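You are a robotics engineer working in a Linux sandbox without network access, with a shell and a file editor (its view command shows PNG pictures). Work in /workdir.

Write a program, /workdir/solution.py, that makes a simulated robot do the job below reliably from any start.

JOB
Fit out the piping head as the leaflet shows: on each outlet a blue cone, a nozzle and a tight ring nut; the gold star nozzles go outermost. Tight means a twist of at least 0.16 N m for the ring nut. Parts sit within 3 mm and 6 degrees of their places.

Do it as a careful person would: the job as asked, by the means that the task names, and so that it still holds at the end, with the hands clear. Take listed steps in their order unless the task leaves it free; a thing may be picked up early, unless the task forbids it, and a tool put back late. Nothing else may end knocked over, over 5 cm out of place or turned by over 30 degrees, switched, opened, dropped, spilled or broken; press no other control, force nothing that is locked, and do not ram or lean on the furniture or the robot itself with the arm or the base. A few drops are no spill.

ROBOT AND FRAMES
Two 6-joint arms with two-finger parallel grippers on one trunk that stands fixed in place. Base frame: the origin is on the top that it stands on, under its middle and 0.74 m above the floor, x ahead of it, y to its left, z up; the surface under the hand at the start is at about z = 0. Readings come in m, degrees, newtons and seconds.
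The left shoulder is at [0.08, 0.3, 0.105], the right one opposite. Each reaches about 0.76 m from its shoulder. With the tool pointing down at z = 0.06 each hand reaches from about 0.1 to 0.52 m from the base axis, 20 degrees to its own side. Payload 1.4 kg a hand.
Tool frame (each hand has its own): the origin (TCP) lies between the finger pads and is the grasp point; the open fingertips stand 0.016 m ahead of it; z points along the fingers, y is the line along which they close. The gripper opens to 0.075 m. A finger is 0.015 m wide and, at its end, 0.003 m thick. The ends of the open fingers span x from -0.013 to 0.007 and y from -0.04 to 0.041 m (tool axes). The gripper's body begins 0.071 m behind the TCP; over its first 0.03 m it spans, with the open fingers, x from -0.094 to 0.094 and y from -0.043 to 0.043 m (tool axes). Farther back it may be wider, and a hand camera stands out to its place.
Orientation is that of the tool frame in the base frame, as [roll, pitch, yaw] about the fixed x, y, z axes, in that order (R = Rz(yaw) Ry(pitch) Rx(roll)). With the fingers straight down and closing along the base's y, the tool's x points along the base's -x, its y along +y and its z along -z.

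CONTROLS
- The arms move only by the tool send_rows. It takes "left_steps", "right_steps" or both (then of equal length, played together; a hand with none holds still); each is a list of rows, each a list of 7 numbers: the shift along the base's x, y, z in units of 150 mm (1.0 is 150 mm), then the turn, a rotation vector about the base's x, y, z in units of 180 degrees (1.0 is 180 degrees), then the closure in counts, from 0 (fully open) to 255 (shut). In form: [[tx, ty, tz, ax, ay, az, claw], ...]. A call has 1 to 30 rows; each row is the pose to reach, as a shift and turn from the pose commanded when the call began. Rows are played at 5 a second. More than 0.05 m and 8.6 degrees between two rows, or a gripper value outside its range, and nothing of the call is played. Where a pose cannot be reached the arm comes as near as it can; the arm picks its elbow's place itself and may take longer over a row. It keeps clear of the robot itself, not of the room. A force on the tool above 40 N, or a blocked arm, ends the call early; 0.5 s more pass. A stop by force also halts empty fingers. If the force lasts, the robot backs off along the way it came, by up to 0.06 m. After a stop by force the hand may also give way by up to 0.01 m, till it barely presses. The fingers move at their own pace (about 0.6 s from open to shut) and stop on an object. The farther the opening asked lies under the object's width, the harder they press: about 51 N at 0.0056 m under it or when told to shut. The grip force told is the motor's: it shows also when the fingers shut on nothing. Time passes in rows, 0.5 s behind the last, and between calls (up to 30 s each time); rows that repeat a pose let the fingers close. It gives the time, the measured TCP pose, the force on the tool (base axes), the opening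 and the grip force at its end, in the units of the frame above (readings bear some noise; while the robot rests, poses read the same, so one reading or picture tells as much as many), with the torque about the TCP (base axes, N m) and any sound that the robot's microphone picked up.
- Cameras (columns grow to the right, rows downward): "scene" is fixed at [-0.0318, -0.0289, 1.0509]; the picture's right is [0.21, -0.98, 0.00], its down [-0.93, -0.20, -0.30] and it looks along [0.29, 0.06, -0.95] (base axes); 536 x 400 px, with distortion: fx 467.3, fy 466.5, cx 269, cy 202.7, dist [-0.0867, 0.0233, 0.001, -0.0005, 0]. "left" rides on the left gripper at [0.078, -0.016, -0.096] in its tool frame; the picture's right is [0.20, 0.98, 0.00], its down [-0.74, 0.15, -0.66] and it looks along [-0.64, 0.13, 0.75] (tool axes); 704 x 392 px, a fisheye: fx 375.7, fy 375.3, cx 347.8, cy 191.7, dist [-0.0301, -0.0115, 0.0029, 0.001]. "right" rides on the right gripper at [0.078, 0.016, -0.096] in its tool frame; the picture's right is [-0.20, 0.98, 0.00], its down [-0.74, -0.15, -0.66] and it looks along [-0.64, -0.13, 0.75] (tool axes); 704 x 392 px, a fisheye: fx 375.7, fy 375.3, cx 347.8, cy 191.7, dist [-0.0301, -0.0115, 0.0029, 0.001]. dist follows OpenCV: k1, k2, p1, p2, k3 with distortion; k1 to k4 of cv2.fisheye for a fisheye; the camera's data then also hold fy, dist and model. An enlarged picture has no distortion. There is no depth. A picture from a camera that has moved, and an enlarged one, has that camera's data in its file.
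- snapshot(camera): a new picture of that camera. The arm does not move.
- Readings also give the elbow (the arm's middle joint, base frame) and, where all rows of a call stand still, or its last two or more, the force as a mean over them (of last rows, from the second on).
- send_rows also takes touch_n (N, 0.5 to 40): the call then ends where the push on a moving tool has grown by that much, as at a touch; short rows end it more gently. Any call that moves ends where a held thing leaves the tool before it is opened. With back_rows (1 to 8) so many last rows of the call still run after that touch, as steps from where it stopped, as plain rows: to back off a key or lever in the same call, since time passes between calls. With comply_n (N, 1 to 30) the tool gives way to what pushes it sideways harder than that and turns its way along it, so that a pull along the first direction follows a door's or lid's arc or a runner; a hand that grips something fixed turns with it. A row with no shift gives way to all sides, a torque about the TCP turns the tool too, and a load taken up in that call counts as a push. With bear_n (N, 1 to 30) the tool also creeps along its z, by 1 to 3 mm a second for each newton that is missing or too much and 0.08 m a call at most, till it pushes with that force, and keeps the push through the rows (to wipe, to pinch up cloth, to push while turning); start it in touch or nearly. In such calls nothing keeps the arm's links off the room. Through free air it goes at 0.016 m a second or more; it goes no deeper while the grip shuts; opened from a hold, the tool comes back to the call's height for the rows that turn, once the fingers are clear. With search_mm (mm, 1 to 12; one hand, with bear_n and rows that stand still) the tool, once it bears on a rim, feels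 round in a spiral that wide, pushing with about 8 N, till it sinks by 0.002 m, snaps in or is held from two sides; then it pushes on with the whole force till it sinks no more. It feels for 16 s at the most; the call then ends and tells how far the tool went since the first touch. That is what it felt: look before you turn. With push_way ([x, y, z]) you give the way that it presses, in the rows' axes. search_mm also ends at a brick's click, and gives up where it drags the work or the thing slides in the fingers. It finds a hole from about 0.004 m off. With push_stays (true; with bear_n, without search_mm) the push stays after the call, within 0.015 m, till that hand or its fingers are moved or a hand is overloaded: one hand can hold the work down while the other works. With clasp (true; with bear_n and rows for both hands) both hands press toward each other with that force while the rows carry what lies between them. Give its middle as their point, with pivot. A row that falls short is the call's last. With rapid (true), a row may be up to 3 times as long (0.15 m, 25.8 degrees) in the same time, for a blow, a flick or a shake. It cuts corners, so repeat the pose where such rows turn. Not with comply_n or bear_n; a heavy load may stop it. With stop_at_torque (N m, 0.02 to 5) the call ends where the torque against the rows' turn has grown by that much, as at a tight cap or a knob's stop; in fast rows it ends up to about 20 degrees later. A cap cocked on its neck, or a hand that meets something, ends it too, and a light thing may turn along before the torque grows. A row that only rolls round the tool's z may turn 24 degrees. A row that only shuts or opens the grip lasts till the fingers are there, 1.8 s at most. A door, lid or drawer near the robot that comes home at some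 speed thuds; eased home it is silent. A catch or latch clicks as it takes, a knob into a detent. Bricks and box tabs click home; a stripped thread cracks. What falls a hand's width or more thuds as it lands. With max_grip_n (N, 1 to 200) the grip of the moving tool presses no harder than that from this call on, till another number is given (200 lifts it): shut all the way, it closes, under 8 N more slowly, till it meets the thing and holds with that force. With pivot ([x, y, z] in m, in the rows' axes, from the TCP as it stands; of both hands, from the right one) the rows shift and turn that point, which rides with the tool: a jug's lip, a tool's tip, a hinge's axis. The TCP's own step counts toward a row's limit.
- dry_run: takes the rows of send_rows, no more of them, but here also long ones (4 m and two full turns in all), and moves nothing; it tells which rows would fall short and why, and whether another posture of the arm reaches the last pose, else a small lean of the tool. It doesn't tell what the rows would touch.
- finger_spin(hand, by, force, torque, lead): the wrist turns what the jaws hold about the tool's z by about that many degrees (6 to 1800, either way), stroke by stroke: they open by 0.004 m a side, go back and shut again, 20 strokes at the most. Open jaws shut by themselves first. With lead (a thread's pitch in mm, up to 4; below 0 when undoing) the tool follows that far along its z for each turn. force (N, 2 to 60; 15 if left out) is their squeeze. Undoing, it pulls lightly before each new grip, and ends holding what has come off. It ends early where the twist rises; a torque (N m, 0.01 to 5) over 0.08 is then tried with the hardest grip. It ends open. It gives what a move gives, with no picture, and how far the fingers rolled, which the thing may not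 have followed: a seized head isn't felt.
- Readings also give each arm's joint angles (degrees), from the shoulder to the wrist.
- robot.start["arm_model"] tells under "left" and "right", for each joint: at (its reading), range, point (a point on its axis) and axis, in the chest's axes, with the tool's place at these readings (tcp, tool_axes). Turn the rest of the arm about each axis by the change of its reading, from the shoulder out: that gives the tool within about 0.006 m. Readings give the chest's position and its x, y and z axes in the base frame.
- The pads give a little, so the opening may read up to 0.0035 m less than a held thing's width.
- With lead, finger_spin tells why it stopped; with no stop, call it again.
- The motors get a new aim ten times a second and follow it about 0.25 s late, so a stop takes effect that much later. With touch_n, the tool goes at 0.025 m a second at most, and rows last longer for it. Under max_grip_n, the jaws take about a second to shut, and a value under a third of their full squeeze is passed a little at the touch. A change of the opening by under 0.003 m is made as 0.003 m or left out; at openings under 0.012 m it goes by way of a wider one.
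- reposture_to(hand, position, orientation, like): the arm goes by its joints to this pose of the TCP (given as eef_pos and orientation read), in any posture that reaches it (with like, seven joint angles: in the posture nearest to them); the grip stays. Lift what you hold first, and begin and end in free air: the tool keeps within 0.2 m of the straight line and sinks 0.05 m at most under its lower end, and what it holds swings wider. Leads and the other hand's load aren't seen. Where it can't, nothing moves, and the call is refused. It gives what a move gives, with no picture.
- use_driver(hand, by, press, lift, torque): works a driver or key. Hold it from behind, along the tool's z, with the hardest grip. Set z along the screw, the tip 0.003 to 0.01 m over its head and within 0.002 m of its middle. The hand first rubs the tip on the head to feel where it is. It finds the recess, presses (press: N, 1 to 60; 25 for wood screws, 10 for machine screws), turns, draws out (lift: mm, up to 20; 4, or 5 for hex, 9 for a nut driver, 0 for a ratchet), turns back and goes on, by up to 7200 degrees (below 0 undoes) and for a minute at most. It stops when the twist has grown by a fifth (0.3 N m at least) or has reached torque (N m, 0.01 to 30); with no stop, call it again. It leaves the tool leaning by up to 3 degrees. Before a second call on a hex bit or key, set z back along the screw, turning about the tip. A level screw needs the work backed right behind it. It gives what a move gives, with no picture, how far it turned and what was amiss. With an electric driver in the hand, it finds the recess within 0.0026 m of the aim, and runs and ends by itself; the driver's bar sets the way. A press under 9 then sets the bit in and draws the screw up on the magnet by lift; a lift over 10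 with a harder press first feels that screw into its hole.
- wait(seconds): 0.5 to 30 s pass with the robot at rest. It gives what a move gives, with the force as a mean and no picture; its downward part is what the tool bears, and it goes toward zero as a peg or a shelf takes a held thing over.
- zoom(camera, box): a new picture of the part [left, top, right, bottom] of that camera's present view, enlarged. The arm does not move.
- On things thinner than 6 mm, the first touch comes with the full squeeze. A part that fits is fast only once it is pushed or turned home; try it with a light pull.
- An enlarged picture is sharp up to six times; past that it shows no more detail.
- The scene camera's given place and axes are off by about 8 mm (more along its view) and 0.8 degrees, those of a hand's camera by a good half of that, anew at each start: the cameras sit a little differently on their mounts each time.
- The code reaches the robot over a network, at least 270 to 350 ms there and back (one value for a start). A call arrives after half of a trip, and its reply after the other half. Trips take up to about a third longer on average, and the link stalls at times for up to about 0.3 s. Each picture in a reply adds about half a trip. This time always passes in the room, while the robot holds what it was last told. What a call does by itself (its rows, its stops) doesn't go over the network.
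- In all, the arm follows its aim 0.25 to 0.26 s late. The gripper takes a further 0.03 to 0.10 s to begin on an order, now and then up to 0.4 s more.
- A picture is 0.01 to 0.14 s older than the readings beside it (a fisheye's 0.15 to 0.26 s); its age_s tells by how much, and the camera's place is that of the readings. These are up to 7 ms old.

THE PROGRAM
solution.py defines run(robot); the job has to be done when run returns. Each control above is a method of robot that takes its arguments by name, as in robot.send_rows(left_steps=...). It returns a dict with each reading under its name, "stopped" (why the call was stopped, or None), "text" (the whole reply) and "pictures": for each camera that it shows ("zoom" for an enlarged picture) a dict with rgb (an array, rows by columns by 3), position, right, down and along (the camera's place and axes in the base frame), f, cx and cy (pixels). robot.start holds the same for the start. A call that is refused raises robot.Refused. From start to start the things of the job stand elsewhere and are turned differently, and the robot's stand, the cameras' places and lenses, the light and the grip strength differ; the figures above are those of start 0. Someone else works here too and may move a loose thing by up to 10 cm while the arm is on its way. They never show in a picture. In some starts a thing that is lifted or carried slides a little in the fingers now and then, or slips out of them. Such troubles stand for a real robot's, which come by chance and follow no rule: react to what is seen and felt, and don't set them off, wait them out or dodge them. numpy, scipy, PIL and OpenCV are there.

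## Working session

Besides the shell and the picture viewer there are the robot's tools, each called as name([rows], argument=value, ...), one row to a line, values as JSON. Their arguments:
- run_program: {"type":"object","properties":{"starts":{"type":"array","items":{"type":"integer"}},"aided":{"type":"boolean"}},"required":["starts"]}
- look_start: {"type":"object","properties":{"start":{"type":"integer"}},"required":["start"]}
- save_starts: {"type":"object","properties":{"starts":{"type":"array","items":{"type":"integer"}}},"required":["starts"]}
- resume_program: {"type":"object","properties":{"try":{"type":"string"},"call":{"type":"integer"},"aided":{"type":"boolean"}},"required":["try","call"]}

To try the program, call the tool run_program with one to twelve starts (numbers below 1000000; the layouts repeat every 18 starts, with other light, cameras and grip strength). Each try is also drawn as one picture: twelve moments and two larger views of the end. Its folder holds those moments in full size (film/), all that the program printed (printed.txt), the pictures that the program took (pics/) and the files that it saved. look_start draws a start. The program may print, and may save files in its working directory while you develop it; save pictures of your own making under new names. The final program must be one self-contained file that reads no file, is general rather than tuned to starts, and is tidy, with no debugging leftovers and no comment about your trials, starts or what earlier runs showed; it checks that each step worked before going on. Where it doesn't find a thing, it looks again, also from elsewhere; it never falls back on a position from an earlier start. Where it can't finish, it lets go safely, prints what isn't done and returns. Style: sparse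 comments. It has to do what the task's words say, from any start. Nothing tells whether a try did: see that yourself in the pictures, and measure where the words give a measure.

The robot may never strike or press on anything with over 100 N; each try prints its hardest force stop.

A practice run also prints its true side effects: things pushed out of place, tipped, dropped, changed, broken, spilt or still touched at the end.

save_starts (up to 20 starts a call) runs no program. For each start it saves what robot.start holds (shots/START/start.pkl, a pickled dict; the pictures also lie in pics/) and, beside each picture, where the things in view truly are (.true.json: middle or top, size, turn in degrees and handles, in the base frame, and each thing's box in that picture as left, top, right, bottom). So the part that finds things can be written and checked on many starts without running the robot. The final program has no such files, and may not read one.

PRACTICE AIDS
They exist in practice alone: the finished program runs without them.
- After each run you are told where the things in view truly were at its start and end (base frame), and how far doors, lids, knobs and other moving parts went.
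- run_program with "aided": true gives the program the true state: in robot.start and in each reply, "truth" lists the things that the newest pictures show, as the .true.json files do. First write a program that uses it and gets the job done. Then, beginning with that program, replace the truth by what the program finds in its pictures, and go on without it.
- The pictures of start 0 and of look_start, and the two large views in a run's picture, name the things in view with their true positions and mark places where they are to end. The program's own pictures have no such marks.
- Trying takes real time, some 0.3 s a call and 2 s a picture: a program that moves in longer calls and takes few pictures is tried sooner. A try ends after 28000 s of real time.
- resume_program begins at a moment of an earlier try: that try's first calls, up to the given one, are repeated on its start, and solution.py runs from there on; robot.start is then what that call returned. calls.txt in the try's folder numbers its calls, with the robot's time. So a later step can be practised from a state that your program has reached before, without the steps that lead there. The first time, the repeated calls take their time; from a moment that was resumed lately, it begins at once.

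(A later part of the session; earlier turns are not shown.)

```bash
cd /workdir && grep -v "route\|servo" runs/017_start51/log.txt | sed -e 's/ hand out of reach, approached as far as the arm can//' | cut -c1-135 | sed -n '/STEP/,/^\[3[3-9][0-9] /p' | grep -v "outlet\|pressed\|holder\|!! stopped\|seated" | head -90; grep -v "route\|servo" runs/017_start51/log.txt | cut -c1-135 | sed -n '/^\[11[45][0-9] /,/^\[11[89][0-9] /p' | head -16
```

```text
[57 111s] STEP cone [243.9 308.3  95.4] 57.6 to 0
[57 111s] plan left lean -36.0 pick 0.29 mount 1.69 detour inf [  2.7 -32.8 118.4  74.7   1.7   0.8]
[63 125s] SETBACK a cone is not where it was seen
[68 134s]   new cone [149.2  34.4  12.2] [-0.4 -0.9 -0.3] 0.58
[68 134s] STEP cone [ 275.4 -259.3   26.9] 0.0 to 3
[68 134s] plan right lean 6.0 pick 0.22 mount 0.11 detour inf [ 16.4  -7.4 116.6  71.9  -3.8 -62.3]
[75 153s]   see cone 0.87 1.0 [ 278.6 -256.1   29.3] [3.2 3.2 2.5] [ 0.9 -0.  57.3]
[79 159s]   see cone 0.88 1.0 [ 277. -256.   28.] [1.5 2.2 1. ] [ 0.7 -0.1 57.3]
[87 170s]   grip 0.89 0.79 change [ 1.7 -0.3 -0.1] 0.12 w 20.6
[91 177s]   grip 0.88 0.79 change [ 0. -0.  0.] 0.1 w 20.6
[95 181s]   grip 0.87 0.79 change [ 0.   0.1 -0.1] 0.15 w 20.6
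[108 197s]   see cone 0.86 1.0 [ 272.1 -122.2   65.3] [-1.2  0.   0.2] [ 0.9 -0.2 57.3]
[108 197s] STEP cone [174.2 252.8  15.9] 56.78 to 0
[108 197s] plan left lean -54.0 pick 2.2 mount 3.61 detour inf [-37.4 -15.8 128.5  75.7 -14.1 -27.2]
[115 212s]   see cone 0.84 1.0 [176.9 251.6  17.9] [ 2.7 -1.3  2.1] [-46.8  -1.   33. ]
[120 218s]   see cone 0.82 1.0 [175.8 251.4  16.8] [ 0.8 -0.8 -0.3] [-46.7  -1.1  33.1]
[124 226s] SETBACK the left arm stopped: stopped in row 2 (left hand): the held thing left the tool; the commanded pose is now the meas
[133 243s]   new cone [175.8 254.4  16.9] [-0.8 -0.   0.6] 0.47
[133 243s] STEP cone [175.8 254.4  16.9] 56.21 to 0
[133 243s] plan left lean -54.0 pick 2.12 mount 3.6 detour inf [-36.5 -15.  127.4  76.1 -14.1 -25.9]
[139 259s]   see cone 0.86 1.0 [176.  253.6  16.8] [ 0.2 -0.8 -0.1] [-46.8  -0.2  33.1]
[142 262s]   see cone 0.83 1.0 [177.  252.8  16.3] [ 1.2 -1.2 -0.5] [-46.8  -0.3  33. ]
[147 271s] SETBACK the left arm stopped: stopped in row 2 (left hand): the held thing left the tool; the commanded pose is now the meas
[160 293s]   new cone [176.1 257.   15.1] [-0.8  0.   0.6] 0.61
[160 293s] STEP cone [176.1 257.   15.1] 54.48 to 1
[160 293s] plan right lean -54.0 pick 4.43 mount 3.65 detour 6.34 [ 74.4  39.3  69.5  42.7   1.7 101.7]
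[168 320s]   see cone 0.82 1.0 [177.5 255.5  20.4] [ 1.4 -1.5  5.3] [-46.3   1.2  33.7]
[175 328s]   see cone 0.82 1.0 [174.8 255.   18.1] [-1.5  0.2 -0.2] [-46.4   1.3  33.6]
[182 339s]   grip 0.85 0.61 change [-0.7  3.7  1. ] 3.83 w 20.7
[187 356s]   grip 0.81 0.61 change [0. 0. 0.] 0.07 w 20.7
[191 362s]   grip 0.8 0.61 change [-0.  0.  0.] 0.07 w 20.7
[203 400s] SETBACK the right arm stopped: stopped in row 20 (right hand): the held thing left the tool; the commanded pose is now the m
[209 408s]   new cone [323.6 -22.6  23.1] [ 0.9 -0.4 -0.3] 0.52
[209 408s] STEP cone [148.7  33.5  11.6] 107.83 to 0
[209 408s] plan right lean -72.0 pick 0.8 mount inf detour 6.92 [ 76.7   0.3 120.3  28.4   7.1   8. ]
[215 427s]   see cone 0.83 1.0 [155.6  43.2  20.4] [6.9 9.7 8.7] [-19.1 -49.8 -20.9]
[215 427s]   moved cone [6.9 9.7 8.7]
[219 432s]   see cone 0.82 1.0 [157.1  42.9  20.4] [ 1.5 -0.3  0.1] [-19.1 -49.8 -20.9]
[219 432s] SETBACK a cone lies otherwise than it seemed
[225 441s] STEP cone [156.4  43.   20.4] 111.35 to 0
[225 441s] plan right lean -72.0 pick 0.52 mount inf detour 6.92 [ 75.6  -0.6 120.8  25.2   5.9   5.7]
[231 453s]   see cone 0.82 1.0 [156.5  43.3  20.6] [0.1 0.2 0.2] [-19.  -49.8 -20.9]
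[234 457s]   see cone 0.82 1.0 [155.9  44.5  20.7] [-0.5  1.3  0.3] [-18.8 -49.8 -21.1]
[244 469s]   grip 0.84 0.87 change [ 2.   0.4 -1.5] 0.27 w 28.8
[245 477s] SETBACK the right arm stopped: stopped in row 28 (right hand): the held thing left the tool; the commanded pose is now the m
[254 494s]   new cone [ 257.2 -360.4   23.8] [-0.6 -0.8 -0.3] 0.61
[254 494s] STEP cone [ 149.  -104.5   12.5] 108.87 to 1
[254 494s] plan right lean 84.0 pick 0.76 mount inf detour 7.16 [ 96.3  -4.1 128.1  64.7  26.5 -78.3]
[258 524s]   !! None ['the right forearm leant on something, up to 8 N']
[261 527s]   see cone 0.7 1.0 [ 146.6 -100.1   14.7] [-2.4  4.4  2.2] [-54.3   2.3 -18.3]
[262 530s]   !! None ['the right forearm leant on something, up to 16 N']
[263 531s]   !! None ['the right forearm leant on something, up to 17 N']
[264 532s]   !! None ["right: row 2 (row 2: the arm would meet the robot's body; short by 0.005 m and 0.0 degrees)", 'the right forearm
[265 533s]   !! None ["right: row 1 (row 1: the arm would meet the robot's body; short by 0.005 m and 1.0 degrees)", 'the right forearm
[266 534s]   !! None ["right: row 2 (row 2: the arm would meet the robot's body; short by 0.006 m and 1.0 degrees)", 'the right forearm
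[267 535s]   !! None ["right: row 1 (row 1: the arm would meet the robot's body; short by 0.014 m and 2.0 degrees)", 'the right forearm
[268 535s]   see cone 0.69 1.0 [ 146.8 -102.4   12.2] [-0.8  1.7 -2.6] [-54.1   2.  -18.6]
[269 537s]   !! None ['the right forearm leant on something, up to 20 N']
[270 538s]   !! None ["right: row 1 (row 1: the arm would meet the robot's body; short by 0.021 m and 4.0 degrees)", 'the right forearm
[271 539s]   !! None ["right: row 1 (row 1: the arm would meet the robot's body; short by 0.007 m and 4.0 degrees)", 'the right forearm
[272 540s]   !! None ["right: row 1 (row 1: the arm would meet the robot's body; short by 0.006 m and 5.0 degrees)", 'the right forearm
[273 541s]   !! None ["right: row 1 (row 1: the arm would meet the robot's body; short by 0.01 m and 5.0 degrees)", 'the right forearm 
[274 542s]   !! None ["right: row 1 (row 1: the arm would meet the robot's body; short by 0.01 m and 5.0 degrees)", 'the right forearm 
[275 545s]   !! None ['the right forearm leant on something, up to 17 N']
[276 546s]   !! None ['the right forearm leant on something, up to 12 N']
[279 548s]   grip 0.66 0.87 change [ 0.4  9.6 -1.2] 8.89 w 28.5
[282 558s]   grip 0.64 0.87 change [ 0.1  0.1 -0.2] 0.13 w 28.5
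[296 576s]   see cone 0.7 1.0 [351.8 126.6  28.3] [1.  2.5 1. ] [ 0.3 47.1 32.7]
[296 576s] STEP cone [351.8 126.6  28.3] 55.24 to 0
[296 576s] plan left lean 18.0 pick 0.8 mount 0.39 detour inf [ -4.9  13.7 110.4  53.8  38.3 -95.6]
[303 595s]   see cone 0.84 1.0 [348.8 125.8  25.6] [-3.  -0.8 -2.7] [ 0.9 47.3 32.4]
[308 601s]   see cone 0.84 1.0 [350.3 127.4  26.2] [-0.1  0.9 -0.7] [ 0.7 47.4 32.2]
[318 614s]   grip 0.87 0.84 change [1.4 1.3 1.2] 2.61 w 19.7
[322 626s]   grip 0.86 0.84 change [-0. -0.  0.] 0.02 w 19.7
[327 631s]   grip 0.87 0.84 change [ 0.1 -0.  -0.1] 0.07 w 19.7
[337 644s] STEP cone [ 256.1 -358.4   23.6] 108.84 to 2
[337 644s] plan right lean 78.0 pick 0.85 mount inf detour 7.06 [-52.9  -1.8 126.6  68.8 -28.1  71.2]
[374 710s] STEP cone [359.3 137.7  23.7] 111.67 to 1
[374 710s] plan left lean 84.0 pick 0.83 mount inf detour 7.28 [ -9.6  28.9  84.9  77.9  26.8 -66.9]
[410 778s] STEP cone [349.8  27.7  28.3] 54.8 to 2
[410 778s] plan right lean -18.0 pick 0.57 mount 0.73 detour inf [ 40.5  21.8  87.4  49.2 -26.5 -44.4]
[417 795s]   see cone 0.79 1.0 [356.3  30.4  27.9] [ 6.5  2.7 -0.3] [  1.  -46.9  32.9]
[423 802s]   see cone 0.78 1.0 [356.1  29.4  28. ] [ 3.4  1.  -0.3] [  1.  -46.9  33. ]
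[433 815s]   grip 0.84 0.76 change [ 0.9  2.1 -0.2] 2.76 w 20.6
[437 825s]   grip 0.77 0.76 change [-0.1 -0.   0.2] 0.08 w 20.6
[443 831s]   grip 0.77 0.76 change [ 0.1  0.  -0.1] 0.05 w 20.6
[455 857s]   grip 0.8 0.77 change [-0.2 -0.1 -0.1] 0.93 w 20.6
[459 862s]   grip 0.82 0.77 change [ 0.   0.1 -0. ] 0.12 w 20.6
[474 880s]   see cone 0.81 1.0 [266.4 -52.9  64.9] [-3.  -0.4  0.2] [ 0.8 -0.3 57.3]
[474 880s] STEP cone [322.4 -23.3  23.6] 108.34 to 1
[1145 1914s]   see nut 0.56 1.0 [462.9  21.3  19.4] [ 0.6 -0.1 -1.8] [ 1.2  0.  57.3]
[1151 1921s]   see nut 0.59 1.0 [462.7  21.6  20.2] [-0.1  0.5 -0.7] [ 1.1 -0.1 57.3]
[1160 1935s]   !! stopped in row 2 (left hand): the held thing left the tool; the commanded pose is now the measured one ['stopped in r
[1160 1935s] SETBACK the left arm stopped: stopped in row 2 (left hand): the held thing left the tool; the commanded pose is now the me
[1166 1944s]   new nut [463.7  22.2  18. ] [-0.  0.  1.] 0.63
[1166 1944s] STEP nut [463.7  22.2  18. ] 1.09 to 1
[1166 1944s] plan left lean 12.0 pick 1.49 mount 1.44 detour inf [-34.7  50.7  38.1  79.3   2.5   3.5]
[1172 1959s]   see nut 0.56 1.0 [460.3  19.   19.9] [-3.4 -3.3  1.9] [ 1.  -0.2 57.3]
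[1178 1966s]   see nut 0.58 1.0 [459.8  18.3  20.5] [-0.8 -1.1 -0.4] [ 0.9 -0.  57.3]
[1189 1980s]   grip 0.56 0.95 change [-2.4  0.   0.5] 0.53 w 42.8
```

```bash
cd /workdir && wc -l src/*.py && cat src/a_geom.py src/c_arm.py
```

```text
   200 src/a_geom.py
   366 src/b_vision.py
   306 src/c_arm.py
   364 src/d_world.py
   142 src/e_look.py
   201 src/f_plan.py
   402 src/g_job.py
    61 src/z_dev.py
  2042 total
"""Fits cones, nozzles and ring nuts to the piping head, guided by the hand cameras."""
import contextlib
import itertools
import re

import cv2
import numpy as np
from scipy.optimize import linear_sum_assignment
from scipy.spatial.transform import Rotation

MM = 1e-3
DEG = np.pi / 180
UP = np.array([0.0, 0.0, 1.0])
norm = np.linalg.norm


# ---------------------------------------------------------------- geometry

def unit(v):
    v = np.asarray(v, float)
    return v / (norm(v, axis=-1, keepdims=True) + 1e-12)


def cross(a, b):
    a, b = np.asarray(a), np.asarray(b)
    return a[..., [1, 2, 0]] * b[..., [2, 0, 1]] - a[..., [2, 0, 1]] * b[..., [1, 2, 0]]


def turn(vector):
    return cv2.Rodrigues(np.asarray(vector, float))[0]


def turn_of(R):
    return Rotation.from_matrix(R).as_rotvec()


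def angle(a, b):
    return float(np.arctan2(norm(cross(a, b)), np.dot(a, b)))


def swing(a, b):
    """The shortest turn that takes direction a to direction b."""
    return turn(unit(cross(a, b)) * angle(a, b))


def across(axis):
    u = unit(cross(axis, [1.0, 0, 0] if abs(axis[0]) < 0.8 else [0, 1.0, 0]))
    return u, cross(axis, u)


def circle(centre, axis, radius, count=24):
    t = np.linspace(0, 2 * np.pi, count, endpoint=False)[:, None]
    u, v = across(axis)
    return centre + radius * (np.cos(t) * u + np.sin(t) * v)


def about(axis, angles):
    R = np.zeros(np.shape(angles) + (3, 3))
    i, j = (axis + 1) % 3, (axis + 2) % 3
    R[..., axis, axis] = 1
    R[..., i, i] = R[..., j, j] = np.cos(angles)
    R[..., j, i], R[..., i, j] = np.sin(angles), -np.sin(angles)
    return R


def pose(R, p):
    T = np.zeros(np.broadcast_shapes(np.shape(R)[:-2], np.shape(p)[:-1]) + (4, 4))
    T[..., :3, :3], T[..., :3, 3], T[..., 3, 3] = R, p, 1
    return T


def inverse(T):
    return pose(T[:3, :3].T, -T[:3, :3].T @ T[:3, 3])


def carry(T, points):
    origin = T[:3, 3] if T.ndim == 2 else T[:, None, :3, 3]
    return points @ T[..., :3, :3].swapaxes(-1, -2) + origin


def shifted(T, by):
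    return pose(T[..., :3, :3], T[..., :3, 3] + by)


class Place:
    """Where a turned part is: the middle of its foot and the direction of its axis."""

    def __init__(self, foot, axis=UP):
        self.foot, self.axis = np.array(foot, float), unit(axis)

    def at(self, height):
        return self.foot + height * self.axis

    def moved(self, T):
        return Place(carry(T, self.foot), T[:3, :3] @ self.axis)

    def split(self, point):
        """A point's sideways offset from the axis, and its height along it."""
        height = float((point - self.foot) @ self.axis)
        return point - self.at(height), height

    def raised(self, height):
        return Place(self.at(height), self.axis)

    def frame(self, side):
        """A frame at the foot, with z along the axis and y as near as can be to the given direction."""
        x = unit(cross(side, self.axis))
        return pose(np.array([x, cross(self.axis, x), self.axis]).T, self.foot)


def aligned(T, held, place):
    """The tool pose nearest to T that has the held part at this place."""
    R = swing(T[:3, :3] @ held.axis, place.axis) @ T[:3, :3]
    return pose(R, place.foot - R @ held.foot)


class Shape:
    """A turned part: its section as (radius, height, shows as an edge) in mm."""

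    def __init__(self, section, limbs):
        table = np.array(section, float)
        self.r, self.z = table[:, 0] * MM, table[:, 1] * MM
        self.rims = np.flatnonzero(table[:, 2])
        self.limbs = limbs
        self.height, self.radius = self.z.max(), self.r.max()
        self.middle = (self.z.max() + self.z.min()) / 2

    def hides(self, place, eye, points):
        """Which of the points this part covers, seen from the eye."""
        B = np.array([*across(place.axis), place.axis])
        P, D = (points - place.foot) @ B.T, unit(eye - points) @ B.T
        hidden = np.zeros(len(P), bool)
        with np.errstate(all="ignore"):
            for r0, z0, r1, z1 in zip(self.r, self.z, self.r[1:], self.z[1:]):
                if abs(z1 - z0) < 1e-7:
                    t = (z0 - P[:, 2]) / D[:, 2]
                    r = np.hypot(P[:, 0] + t * D[:, 0], P[:, 1] + t * D[:, 1])
                    hidden |= (t > 0.2 * MM) & (r > min(r0, r1)) & (r < max(r0, r1))
                    continue
                k = (r1 - r0) / (z1 - z0)
                r = r0 + k * (P[:, 2] - z0)
                a = D[:, 0] ** 2 + D[:, 1] ** 2 - (k * D[:, 2]) ** 2
                b = P[:, 0] * D[:, 0] + P[:, 1] * D[:, 1] - r * k * D[:, 2]
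                root = np.sqrt(b * b - a * (P[:, 0] ** 2 + P[:, 1] ** 2 - r * r))
                for t in ((-b + root) / a, (-b - root) / a):
                    z = P[:, 2] + t * D[:, 2]
                    hidden |= (t > 0.2 * MM) & (z > min(z0, z1)) & (z < max(z0, z1))
        return hidden

    def edges(self, place, eye, spacing):
        """Points on the visible rims and outlines, and their tangents."""
        side, eye_z = place.split(eye)
        u = unit(side) if norm(side) > 1e-6 else across(place.axis)[0]
        v = cross(place.axis, u)
        points, tangents = [], []
        for i in self.rims:
            t = np.linspace(0, 2 * np.pi, max(8, int(2 * np.pi * self.r[i] / spacing)), endpoint=False)[:, None]
            points.append(place.at(self.z[i]) + self.r[i] * (np.cos(t) * u + np.sin(t) * v))
            tangents.append(np.cos(t) * v - np.sin(t) * u)
        for i in self.limbs:
            dr, dz = self.r[i + 1] - self.r[i], self.z[i + 1] - self.z[i]
            c = (self.r[i] + dr / dz * (eye_z - self.z[i])) / max(norm(side), 1e-6)
            if abs(c) < 0.98:
                n = max(1, int(0.7 * abs(dz) / spacing))
                s = (np.arange(n)[:, None] + 0.5) / n
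                for sign in (1, -1):
                    out = c * u + sign * np.sqrt(1 - c * c) * v
                    points.append(place.foot + (self.z[i] + s * dz) * place.axis + (self.r[i] + s * dr) * out)
                    tangents.append(np.tile(unit(dz * place.axis + dr * out), (n, 1)))
        points, tangents = np.vstack(points), np.vstack(tangents)
        seen = ~self.hides(place, eye, points)
        return points[seen], tangents[seen]

    def rest_height(self, tilt):
        """How high the middle stands over the ground at this tilt."""
        return -np.min((self.z - self.middle) * np.cos(tilt) - self.r * np.sin(tilt))


SHAPES = {
    "cone": Shape([(6.75, 0, 1), (7.8, 0, 1), (9, 2, 0), (9, 10, 0), (15, 10, 1), (15, 13, 1), (11.6, 13, 1),
                   (9, 29, 1), (6.75, 29, 1), (6.75, 0, 0)], [1, 2, 4, 6]),
    "plain": Shape([(12.4, 0, 1), (15, 0, 1), (15, 1.5, 1), (13.05, 1.5, 1), (6, 45, 1), (5.3, 45, 1),
                    (12.4, 0, 0)], [3]),
    "star": Shape([(12.4, 0, 1), (15, 0, 1), (15, 1.5, 1), (13.05, 1.5, 1), (8.53, 33, 1), (7.3, 45, 0),
                   (0, 45, 0), (12.4, 0, 0)], [3]),
    "nut": Shape([(17.5, 0, 1), (21.8, 0, 1), (21.8, 14, 0), (22, 14, 1), (21, 18, 1), (13.76, 18, 1),
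                  (13.76, 15.2, 1), (17.5, 15.2, 0), (17.5, 0, 0)], [1]),
    "outlet": Shape([(17, -13, 1), (17, -2, 0), (16.2, -1.9, 0), (16.2, 0, 1), (10.54, 0, 1), (10.54, -13, 0)], [0]),
    "holder": Shape([(13.5, 0, 1), (13.5, 10.5, 1), (10, 10.5, 1), (10, 0, 0)], [0]),
}
REST_TILTS = {"cone": (110, 55, 180), "plain": (101,), "star": (100,), "nut": (180, 25, 90)}
# The height of each part's foot over its outlet's top, once it is home.
SEAT = {"cone": -10 * MM, "plain": 3 * MM, "star": 3 * MM, "nut": -9 * MM}
THREAD_LENGTH, THREAD_PITCH = 6 * MM, 2 * MM
FULL_TURN = 2 * np.pi * THREAD_LENGTH / THREAD_PITCH
BOARD_TOP = 12 * MM
HEAD_RISE = 45 * MM
OUTLET_GAP = 70 * MM
TIP = 16 * MM


# ---------------------------------------------------------------- arms

class Setback(Exception):
    """A step went wrong in a way that calls for a new look and another try."""


class NoWay(Setback):
    """No free path was found. Nothing has moved."""


def shortfall(reply):
    """The first row of a call that fell short, and by what shift and turn."""
    found = re.search(r"row (\d+): [^;]*; short by ([\d.]+) m and ([\d.]+) deg", reply["text"])
    return found and (int(found[1]) - 1, float(found[2]), float(found[3]) * DEG)


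def camera_pose(picture):
    U, _, V = np.linalg.svd(np.array([picture["right"], picture["down"], picture["along"]]).T)
    return pose(U @ V, picture["position"])


def hand_spheres(opening, camera_side):
    """The gripper as spheres (x, y, z, radius) in the tool frame."""
    spheres = [(x, y, -92, 21) for x in (-10, -46, -84) for y in (-28, 0, 28)]
    spheres += [(-44, 0, -125, 33), (-44, 0, -166, 42), (-85, 0, -115, 20), (86, 16 * camera_side, -106, 20),
                (55, 11 * camera_side, -118, 9), (25, 6 * camera_side, -122, 9)]
    for z, back, radius in ((14.5, -4.5, 1.7), (7, -12, 2.4), (-2, -20, 3.1), (-14, -31, 4.5), (-28, -43, 6.5),
                            (-44, -57, 9), (-63, -76, 12.5), (-80, -86, 14.5)):
        spheres += [(x, s * (opening / MM / 2 + radius), z, radius)
                    for x in np.linspace(6.5 - radius, back, 4) for s in (1, -1)]
    return np.array(spheres) * MM


class Arm:
    """One arm. Its joints are: azimuth, shoulder, elbow, wrist pitch, wrist sway and roll."""

    WIDEST = 75 * MM
    FRICTION = np.array([0.5, 1.3, 1.25, 1.35, 1.15, 0.95]) * DEG
    # Expected errors of: joint zeros, joint gains, wrist sag, stand, camera place and camera axes.
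    SPREAD = np.r_[np.array([1, 1.5, 2, 3, 2.5, 2.5] + [0.6] * 6 + [0.8]) * DEG, [2 * MM] * 3, [5 * MM] * 3,
                   [0.6 * DEG] * 3]

    def __init__(self, robot, side):
        self.robot, self.side, self.state = robot, side, robot.start
        model = robot.start["arm_model"][side]
        moving = [i for i, (low, high) in enumerate(model["range"]) if high > low]
        chest = np.array(robot.start["chest position"])
        points, axes = np.array(model["point"])[moving] + chest, np.array(model["axis"])[moving]
        tool = pose(np.array(model["tool_axes"]).T, model["tcp"] + chest)
        wrist = points[4] + axes[4] * ((points[5] - points[4]) @ axes[4])
        self.base = np.r_[points[0, :2], points[1, 2]]
        self.outward = np.sign(self.base[1])
        self.links = norm(np.diff([self.base, *points[1:4], wrist], axis=0), axis=1)
        self.wrist = carry(inverse(tool), wrist)
        self.home = self.solve(tool)
        heading = about(2, self.home[0])
        own_axes = [UP, *[heading[:, 1]] * 3, (heading @ about(1, self.home[1:4].sum()))[:, 0], tool[:3, 2]]
        travel = (np.array(model["range"]) - np.array(model["at"])[:, None])[moving] * DEG
        self.limits = np.sort(self.home[:, None] + np.sign((axes * own_axes).sum(1))[:, None] * travel, axis=1).T
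        self.lens = robot.start["pictures"][side]
        self.mount = inverse(self.reading()) @ camera_pose(self.lens)
        self.bias = np.zeros(len(self.SPREAD))
        self.drag = np.array([self.FRICTION] * 2)
        self.aim = self.q
        self.claw = 0
        self.load = None
        self.held = None

    def chain(self, q):
        """The tool's pose and the places of the joints, by the nominal model."""
        heading = about(2, q[..., 0])
        pitches = np.cumsum(q[..., 1:4], axis=-1)
        joints = [self.base + self.links[0] * heading[..., 0]]
        for i in range(3):
            R = heading @ about(1, pitches[..., i])
            joints.append(joints[-1] + self.links[i + 1] * R[..., 2])
        R = R @ about(0, q[..., 4]) @ about(2, q[..., 5])
        return pose(R, joints[-1] - R @ self.wrist), np.stack(joints, axis=-2)

    def solve(self, T):
        wrist = T[..., :3, 3] + T[..., :3, :3] @ self.wrist - self.base
        azimuth = np.arctan2(wrist[..., 1], wrist[..., 0])
        R = about(2, -azimuth) @ T[..., :3, :3]
        pitch = (np.arctan2(R[..., 0, 2], R[..., 2, 2]) + 1) % (2 * np.pi) - 1
        offset, upper, fore, last = self.links
        out = np.hypot(wrist[..., 0], wrist[..., 1]) - offset - last * np.sin(pitch)
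        up = wrist[..., 2] - last * np.cos(pitch)
        with np.errstate(invalid="ignore"):
            elbow = np.arccos((out ** 2 + up ** 2 - upper ** 2 - fore ** 2) / (2 * upper * fore))
        shoulder = np.arctan2(out, up) - np.arctan2(fore * np.sin(elbow), upper + fore * np.cos(elbow))
        return np.stack([azimuth, shoulder, elbow, pitch - shoulder - elbow, -np.arcsin(np.clip(R[..., 1, 2], -1, 1)),
                         np.arctan2(R[..., 1, 0], R[..., 1, 1])], axis=-1)

    def joint_errors(self, q, bias):
        errors = bias[:6] + bias[6:12] * (q - self.home * [0, 1, 1, 1, 0, 0])
        errors[..., 3] += bias[12] * np.sin(q[..., 1:4].sum(-1))
        return errors

    def tool(self, q=None, bias=None):
        """The tool's true pose at these joint readings, as far as it is known."""
        q, bias = self.q if q is None else q, self.bias if bias is None else bias
        return pose(np.eye(3), bias[13:16]) @ self.chain(q + self.joint_errors(q, bias))[0]

    def camera_mount(self, bias):
        return pose(turn(bias[19:22]) @ self.mount[:3, :3], self.mount[:3, 3] + bias[16:19])

    def align_camera(self, tips):
        """Puts the camera where its rays to the fingertips meet them."""
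        rays = tips @ self.mount[:3, :3].T
        off_ray = np.eye(3) - rays[:, :, None] * rays[:, None]
        eye = np.linalg.solve(off_ray.sum(0), np.einsum("nij,nj->i", off_ray, FINGERTIPS))
        self.bias[16:19] = eye - self.mount[:3, 3]

    def camera(self, q, bias=None):
        bias = self.bias if bias is None else bias
        return self.tool(q, bias) @ self.camera_mount(bias)

    def joints_for(self, T):
        """The joint readings at which the tool truly has this pose; NaN where it is out of reach."""
        true = self.solve(pose(np.eye(3), -self.bias[13:16]) @ T)
        q = true
        for _ in range(3):
            q = true - self.joint_errors(q, self.bias)
        return q

    def slack(self, q):
        """The angle left to the nearest joint limit or to a stretched elbow."""
        room = np.minimum(q - self.limits[0], self.limits[1] - q).min(-1)
        return np.nan_to_num(np.minimum(room, (q[..., 2] - 8 * DEG) / 2), nan=-1.0)

    def clipped(self, q, margin=2 * DEG):
        return np.clip(q, self.limits[0] + margin, self.limits[1] - margin)

    def spheres(self, opening):
        return hand_spheres(opening, np.sign(self.mount[1, 3]))

    def reading(self):
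        R = Rotation.from_euler("xyz", self.state[self.side + "_orientation"], degrees=True).as_matrix()
        return pose(R, self.state[self.side + "_eef_pos"])

    @property
    def q(self):
        return self.solve(self.reading())

    @property
    def opening(self):
        return self.state[self.side + "_grip_width"]

    @property
    def empty(self):
        return self.opening < 6 * MM

    def rows(self, path):
        start = self.chain(self.aim)[0]
        return [[*map(float, (T[:3, 3] - start[:3, 3]) / 0.15),
                 *map(float, turn_of(T[:3, :3] @ start[:3, :3].T) / np.pi), self.claw]
                for T in self.chain(np.array(path))[0]]

    def line(self, start, end, pace=1.0):
        """A straight joint path, cut into rows."""
        T = self.chain(np.linspace(start, end, 9))[0]
        shift = norm(np.diff(T[:, :3, 3], axis=0), axis=1).max() / 0.04
        twist = norm(turn_of(T[1:, :3, :3] @ T[:-1, :3, :3].transpose(0, 2, 1)), axis=1).max() / (7.5 * DEG)
        return list(np.linspace(start, end, int(8 * max(shift, twist) / pace) + 2)[1:])

    def path(self, postures, pace=1.0):
        path = [self.aim]
        for q in postures:
            path += self.line(path[-1], q, pace)
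        return path[1:]

    def playable(self, path):
        """As much of a path as the robot itself would go through."""
        if not len(path):
            return path
        ends = np.arange(len(path), 0, -(len(path) // 30 + 1))[::-1]
        rows = np.array(self.rows(np.array(path)[ends - 1]))
        for before, row in zip(rows[:, 3:6], rows[1:, 3:6]):
            if norm(row - before) > 1:
                row -= 2 * unit(row)
        try:
            reply = self.robot.dry_run(**{self.side + "_steps": rows.tolist()})
        except self.robot.Refused:
            return path[:0]
        short = shortfall(reply)
        if "short" in reply["text"]: dbg("dry", short, reply["text"][-150:])  #dbg
        return path[:np.r_[0, ends][short[0]]] if short else path

    def aim_short(self, rows, row, shift, twist):
        """Where the aim came to stand when a row fell short."""
        before, after = np.vstack([self.aim, rows])[row:row + 2]
        step = inverse(self.chain(before)[0]) @ self.chain(after)[0]
        share = (shift + 0.06 * twist) / (norm(step[:3, 3]) + 0.06 * norm(turn_of(step[:3, :3])) + 1e-6)
        return after + min(share, 1) * (before - after)

    def play(self, path, **options):
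        path = self.clipped(path, 0.3 * DEG)
        for first in range(0, len(path), 30):
            rows = path[first:first + 30]
            try:
                self.state = self.robot.send_rows(**{self.side + "_steps": self.rows(rows)}, **options)
            except self.robot.Refused as refusal:
                raise Setback(f"a move of the {self.side} arm was refused: {refusal}") from refusal
            stop, short = self.state["stopped"], shortfall(self.state)
            self.aim = self.q if stop else self.aim_short(rows, *short) if short else rows[-1]
            trace(self)  #dbg
            if "stop_at_torque" in options and re.search("torque|left the tool", str(stop)):
                return
            if stop or np.abs((path if short else rows)[-1] - self.q)[:5].max() > 8 * DEG:
                raise Setback(f"the {self.side} arm stopped: {stop or 'it fell short of its aim'}")
            if self.load and self.empty:
                raise Setback(f"the {self.load.kind} is no longer in the {self.side} hand")
            if short:
                return

    def wiggle(self, drift=0):
        """A fading wiggle of the aim, which frees the joints from their friction."""
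        sizes = np.repeat(np.linspace(1.3, 0.7, 6) * (-1) ** np.arange(6), 2)
        centres = np.linspace(self.aim, self.aim + drift, len(sizes))
        self.play([*(centres + sizes[:, None] * self.FRICTION * [1, 1, -1, 1, 1, 1]), centres[-1]], rapid=True)

    def settle(self, trust=0.6):
        """Lets the joints come to their aim, and notes where that is."""
        self.wiggle()
        self.aim = self.aim + trust * (self.q - self.aim)

    def press(self, by):
        """Leans lightly on what the held part touches, while wiggling it home."""
        self.play([self.q], rapid=True)
        self.wiggle(np.nan_to_num(self.joints_for(shifted(self.tool(), by)) - self.q))

    def sweep(self, path, **options):
        """Plays a smooth path, with each aim set ahead by the joint's friction."""
        way = np.clip(np.diff(np.vstack([self.q, path]), axis=0) / (0.15 * DEG), -1, 1)
        self.play(path + 0.9 * way * self.FRICTION, rapid=True, **options)

    def nudge(self, move):
        """Turns the joints by these small angles, with each aim set ahead by the joint's friction."""
        q, way = self.q, np.sign(move)
        sense = (way > 0).astype(int), np.arange(6)
        share = np.minimum(0.5 + np.abs(move) / DEG, 1)
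        lead = np.where(way, way * share * self.drag[sense], 0.3 * (self.aim - q))
        self.play([step + lead for step in self.line(q, q + move, 0.2)], rapid=True)
        short = way * (move - (self.q - q))
        stuck = (way != 0) & (short > 0.7 * np.abs(move))
        self.drag[sense] += 0.5 * np.clip(short, -0.6 * DEG, 0.6 * DEG) + 0.15 * stuck * self.FRICTION
        self.drag = np.clip(self.drag, 0.5 * self.FRICTION, 2.2 * self.FRICTION)

    def servo(self, T, within=0.8 * MM, tries=6):
        """Brings the fingertips to a nearby pose. A joint stays still if moving it would scatter more than it mends."""
        goal = self.joints_for(T)
        if self.slack(goal) < -1.5 * DEG:
            raise Setback(f"the {self.side} arm cannot reach there")
        near = self.tool(goal + 1e-3 * np.eye(6))
        tip = np.array([0, 0, TIP + 5 * MM, 1])
        J = np.c_[((near - T) @ tip)[:, :3] * [1, 1, 0.7], 0.04 * turn_of(near[:, :3, :3] @ T[:3, :3].T)].T / 1e-3
        subsets = (np.arange(1, 64)[:, None] >> np.arange(6)) & 1
        solvers = np.linalg.pinv(J * subsets[:, None], rcond=1e-6) * subsets[..., None]
        scatter = subsets @ (norm(J, axis=0) * 0.1 * self.FRICTION) ** 2
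        misses = []  #dbg
        for _ in range(tries):
            error = J @ (goal - self.q)
            misses.append(norm(error) / MM)  #dbg
            if norm(error) < within:
                break
            moves = solvers @ error
            self.nudge(moves[np.argmin(((error - moves @ J.T) ** 2).sum(1) + scatter)])
        dbg("  servo", np.array(misses), ((self.tool() - T) @ tip)[:3] / MM, (self.q - goal) / DEG, self.drag.ravel() / DEG)  #dbg

    def glide(self, T, step=15 * MM, within=0.8 * MM, tries=6):
        """Goes to a pose along a straight line, with corrections on the way."""
        way = T[:3, 3] - self.tool()[:3, 3]
        count = int(norm(way) / step) + 1
        for left in range(count - 1, 0, -1):
            self.servo(shifted(T, -way * left / count), max(within, 3 * MM), min(tries, 2))
        self.servo(T, within, tries)

    def open(self, width=WIDEST):
        self.load = self.held = None
        self.claw = int(round(255 * (1 - min(width / self.WIDEST, 1))))
        self.play([self.aim])

    def shut(self, force):
        self.claw = 255
        self.play([self.aim] * 4, max_grip_n=force)

    def view(self, picture=None, q=None):
        """What a picture of this hand shows; with no picture, what one would show from a posture."""
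        if picture is None:
            picture = self.lens
        else:
            q = self.solve(camera_pose(picture) @ inverse(self.mount))
        return View(picture, self.camera(q), Fingers(self.tool(q), self.opening), (self, q))

    def snapshot(self):
        return self.view(self.robot.snapshot(camera=self.side)["pictures"][self.side])

    def close_up(self, points, margin):
        wide, points = self.view(q=self.q), np.atleast_2d(points)
        pixels = wide.project(points)
        half = np.ptp(pixels, axis=0).max() / 2 + margin * wide.scale(points.mean(0))
        half = min(max(half, 45), wide.size.min() / 2 - 1)
        centre = np.clip((pixels.min(0) + pixels.max(0)) / 2, half, wide.size - half)
        box = [int(v) for v in (*(centre - half), *(centre + half))]
        return self.view(self.robot.zoom(camera=self.side, box=box)["pictures"]["zoom"])
```

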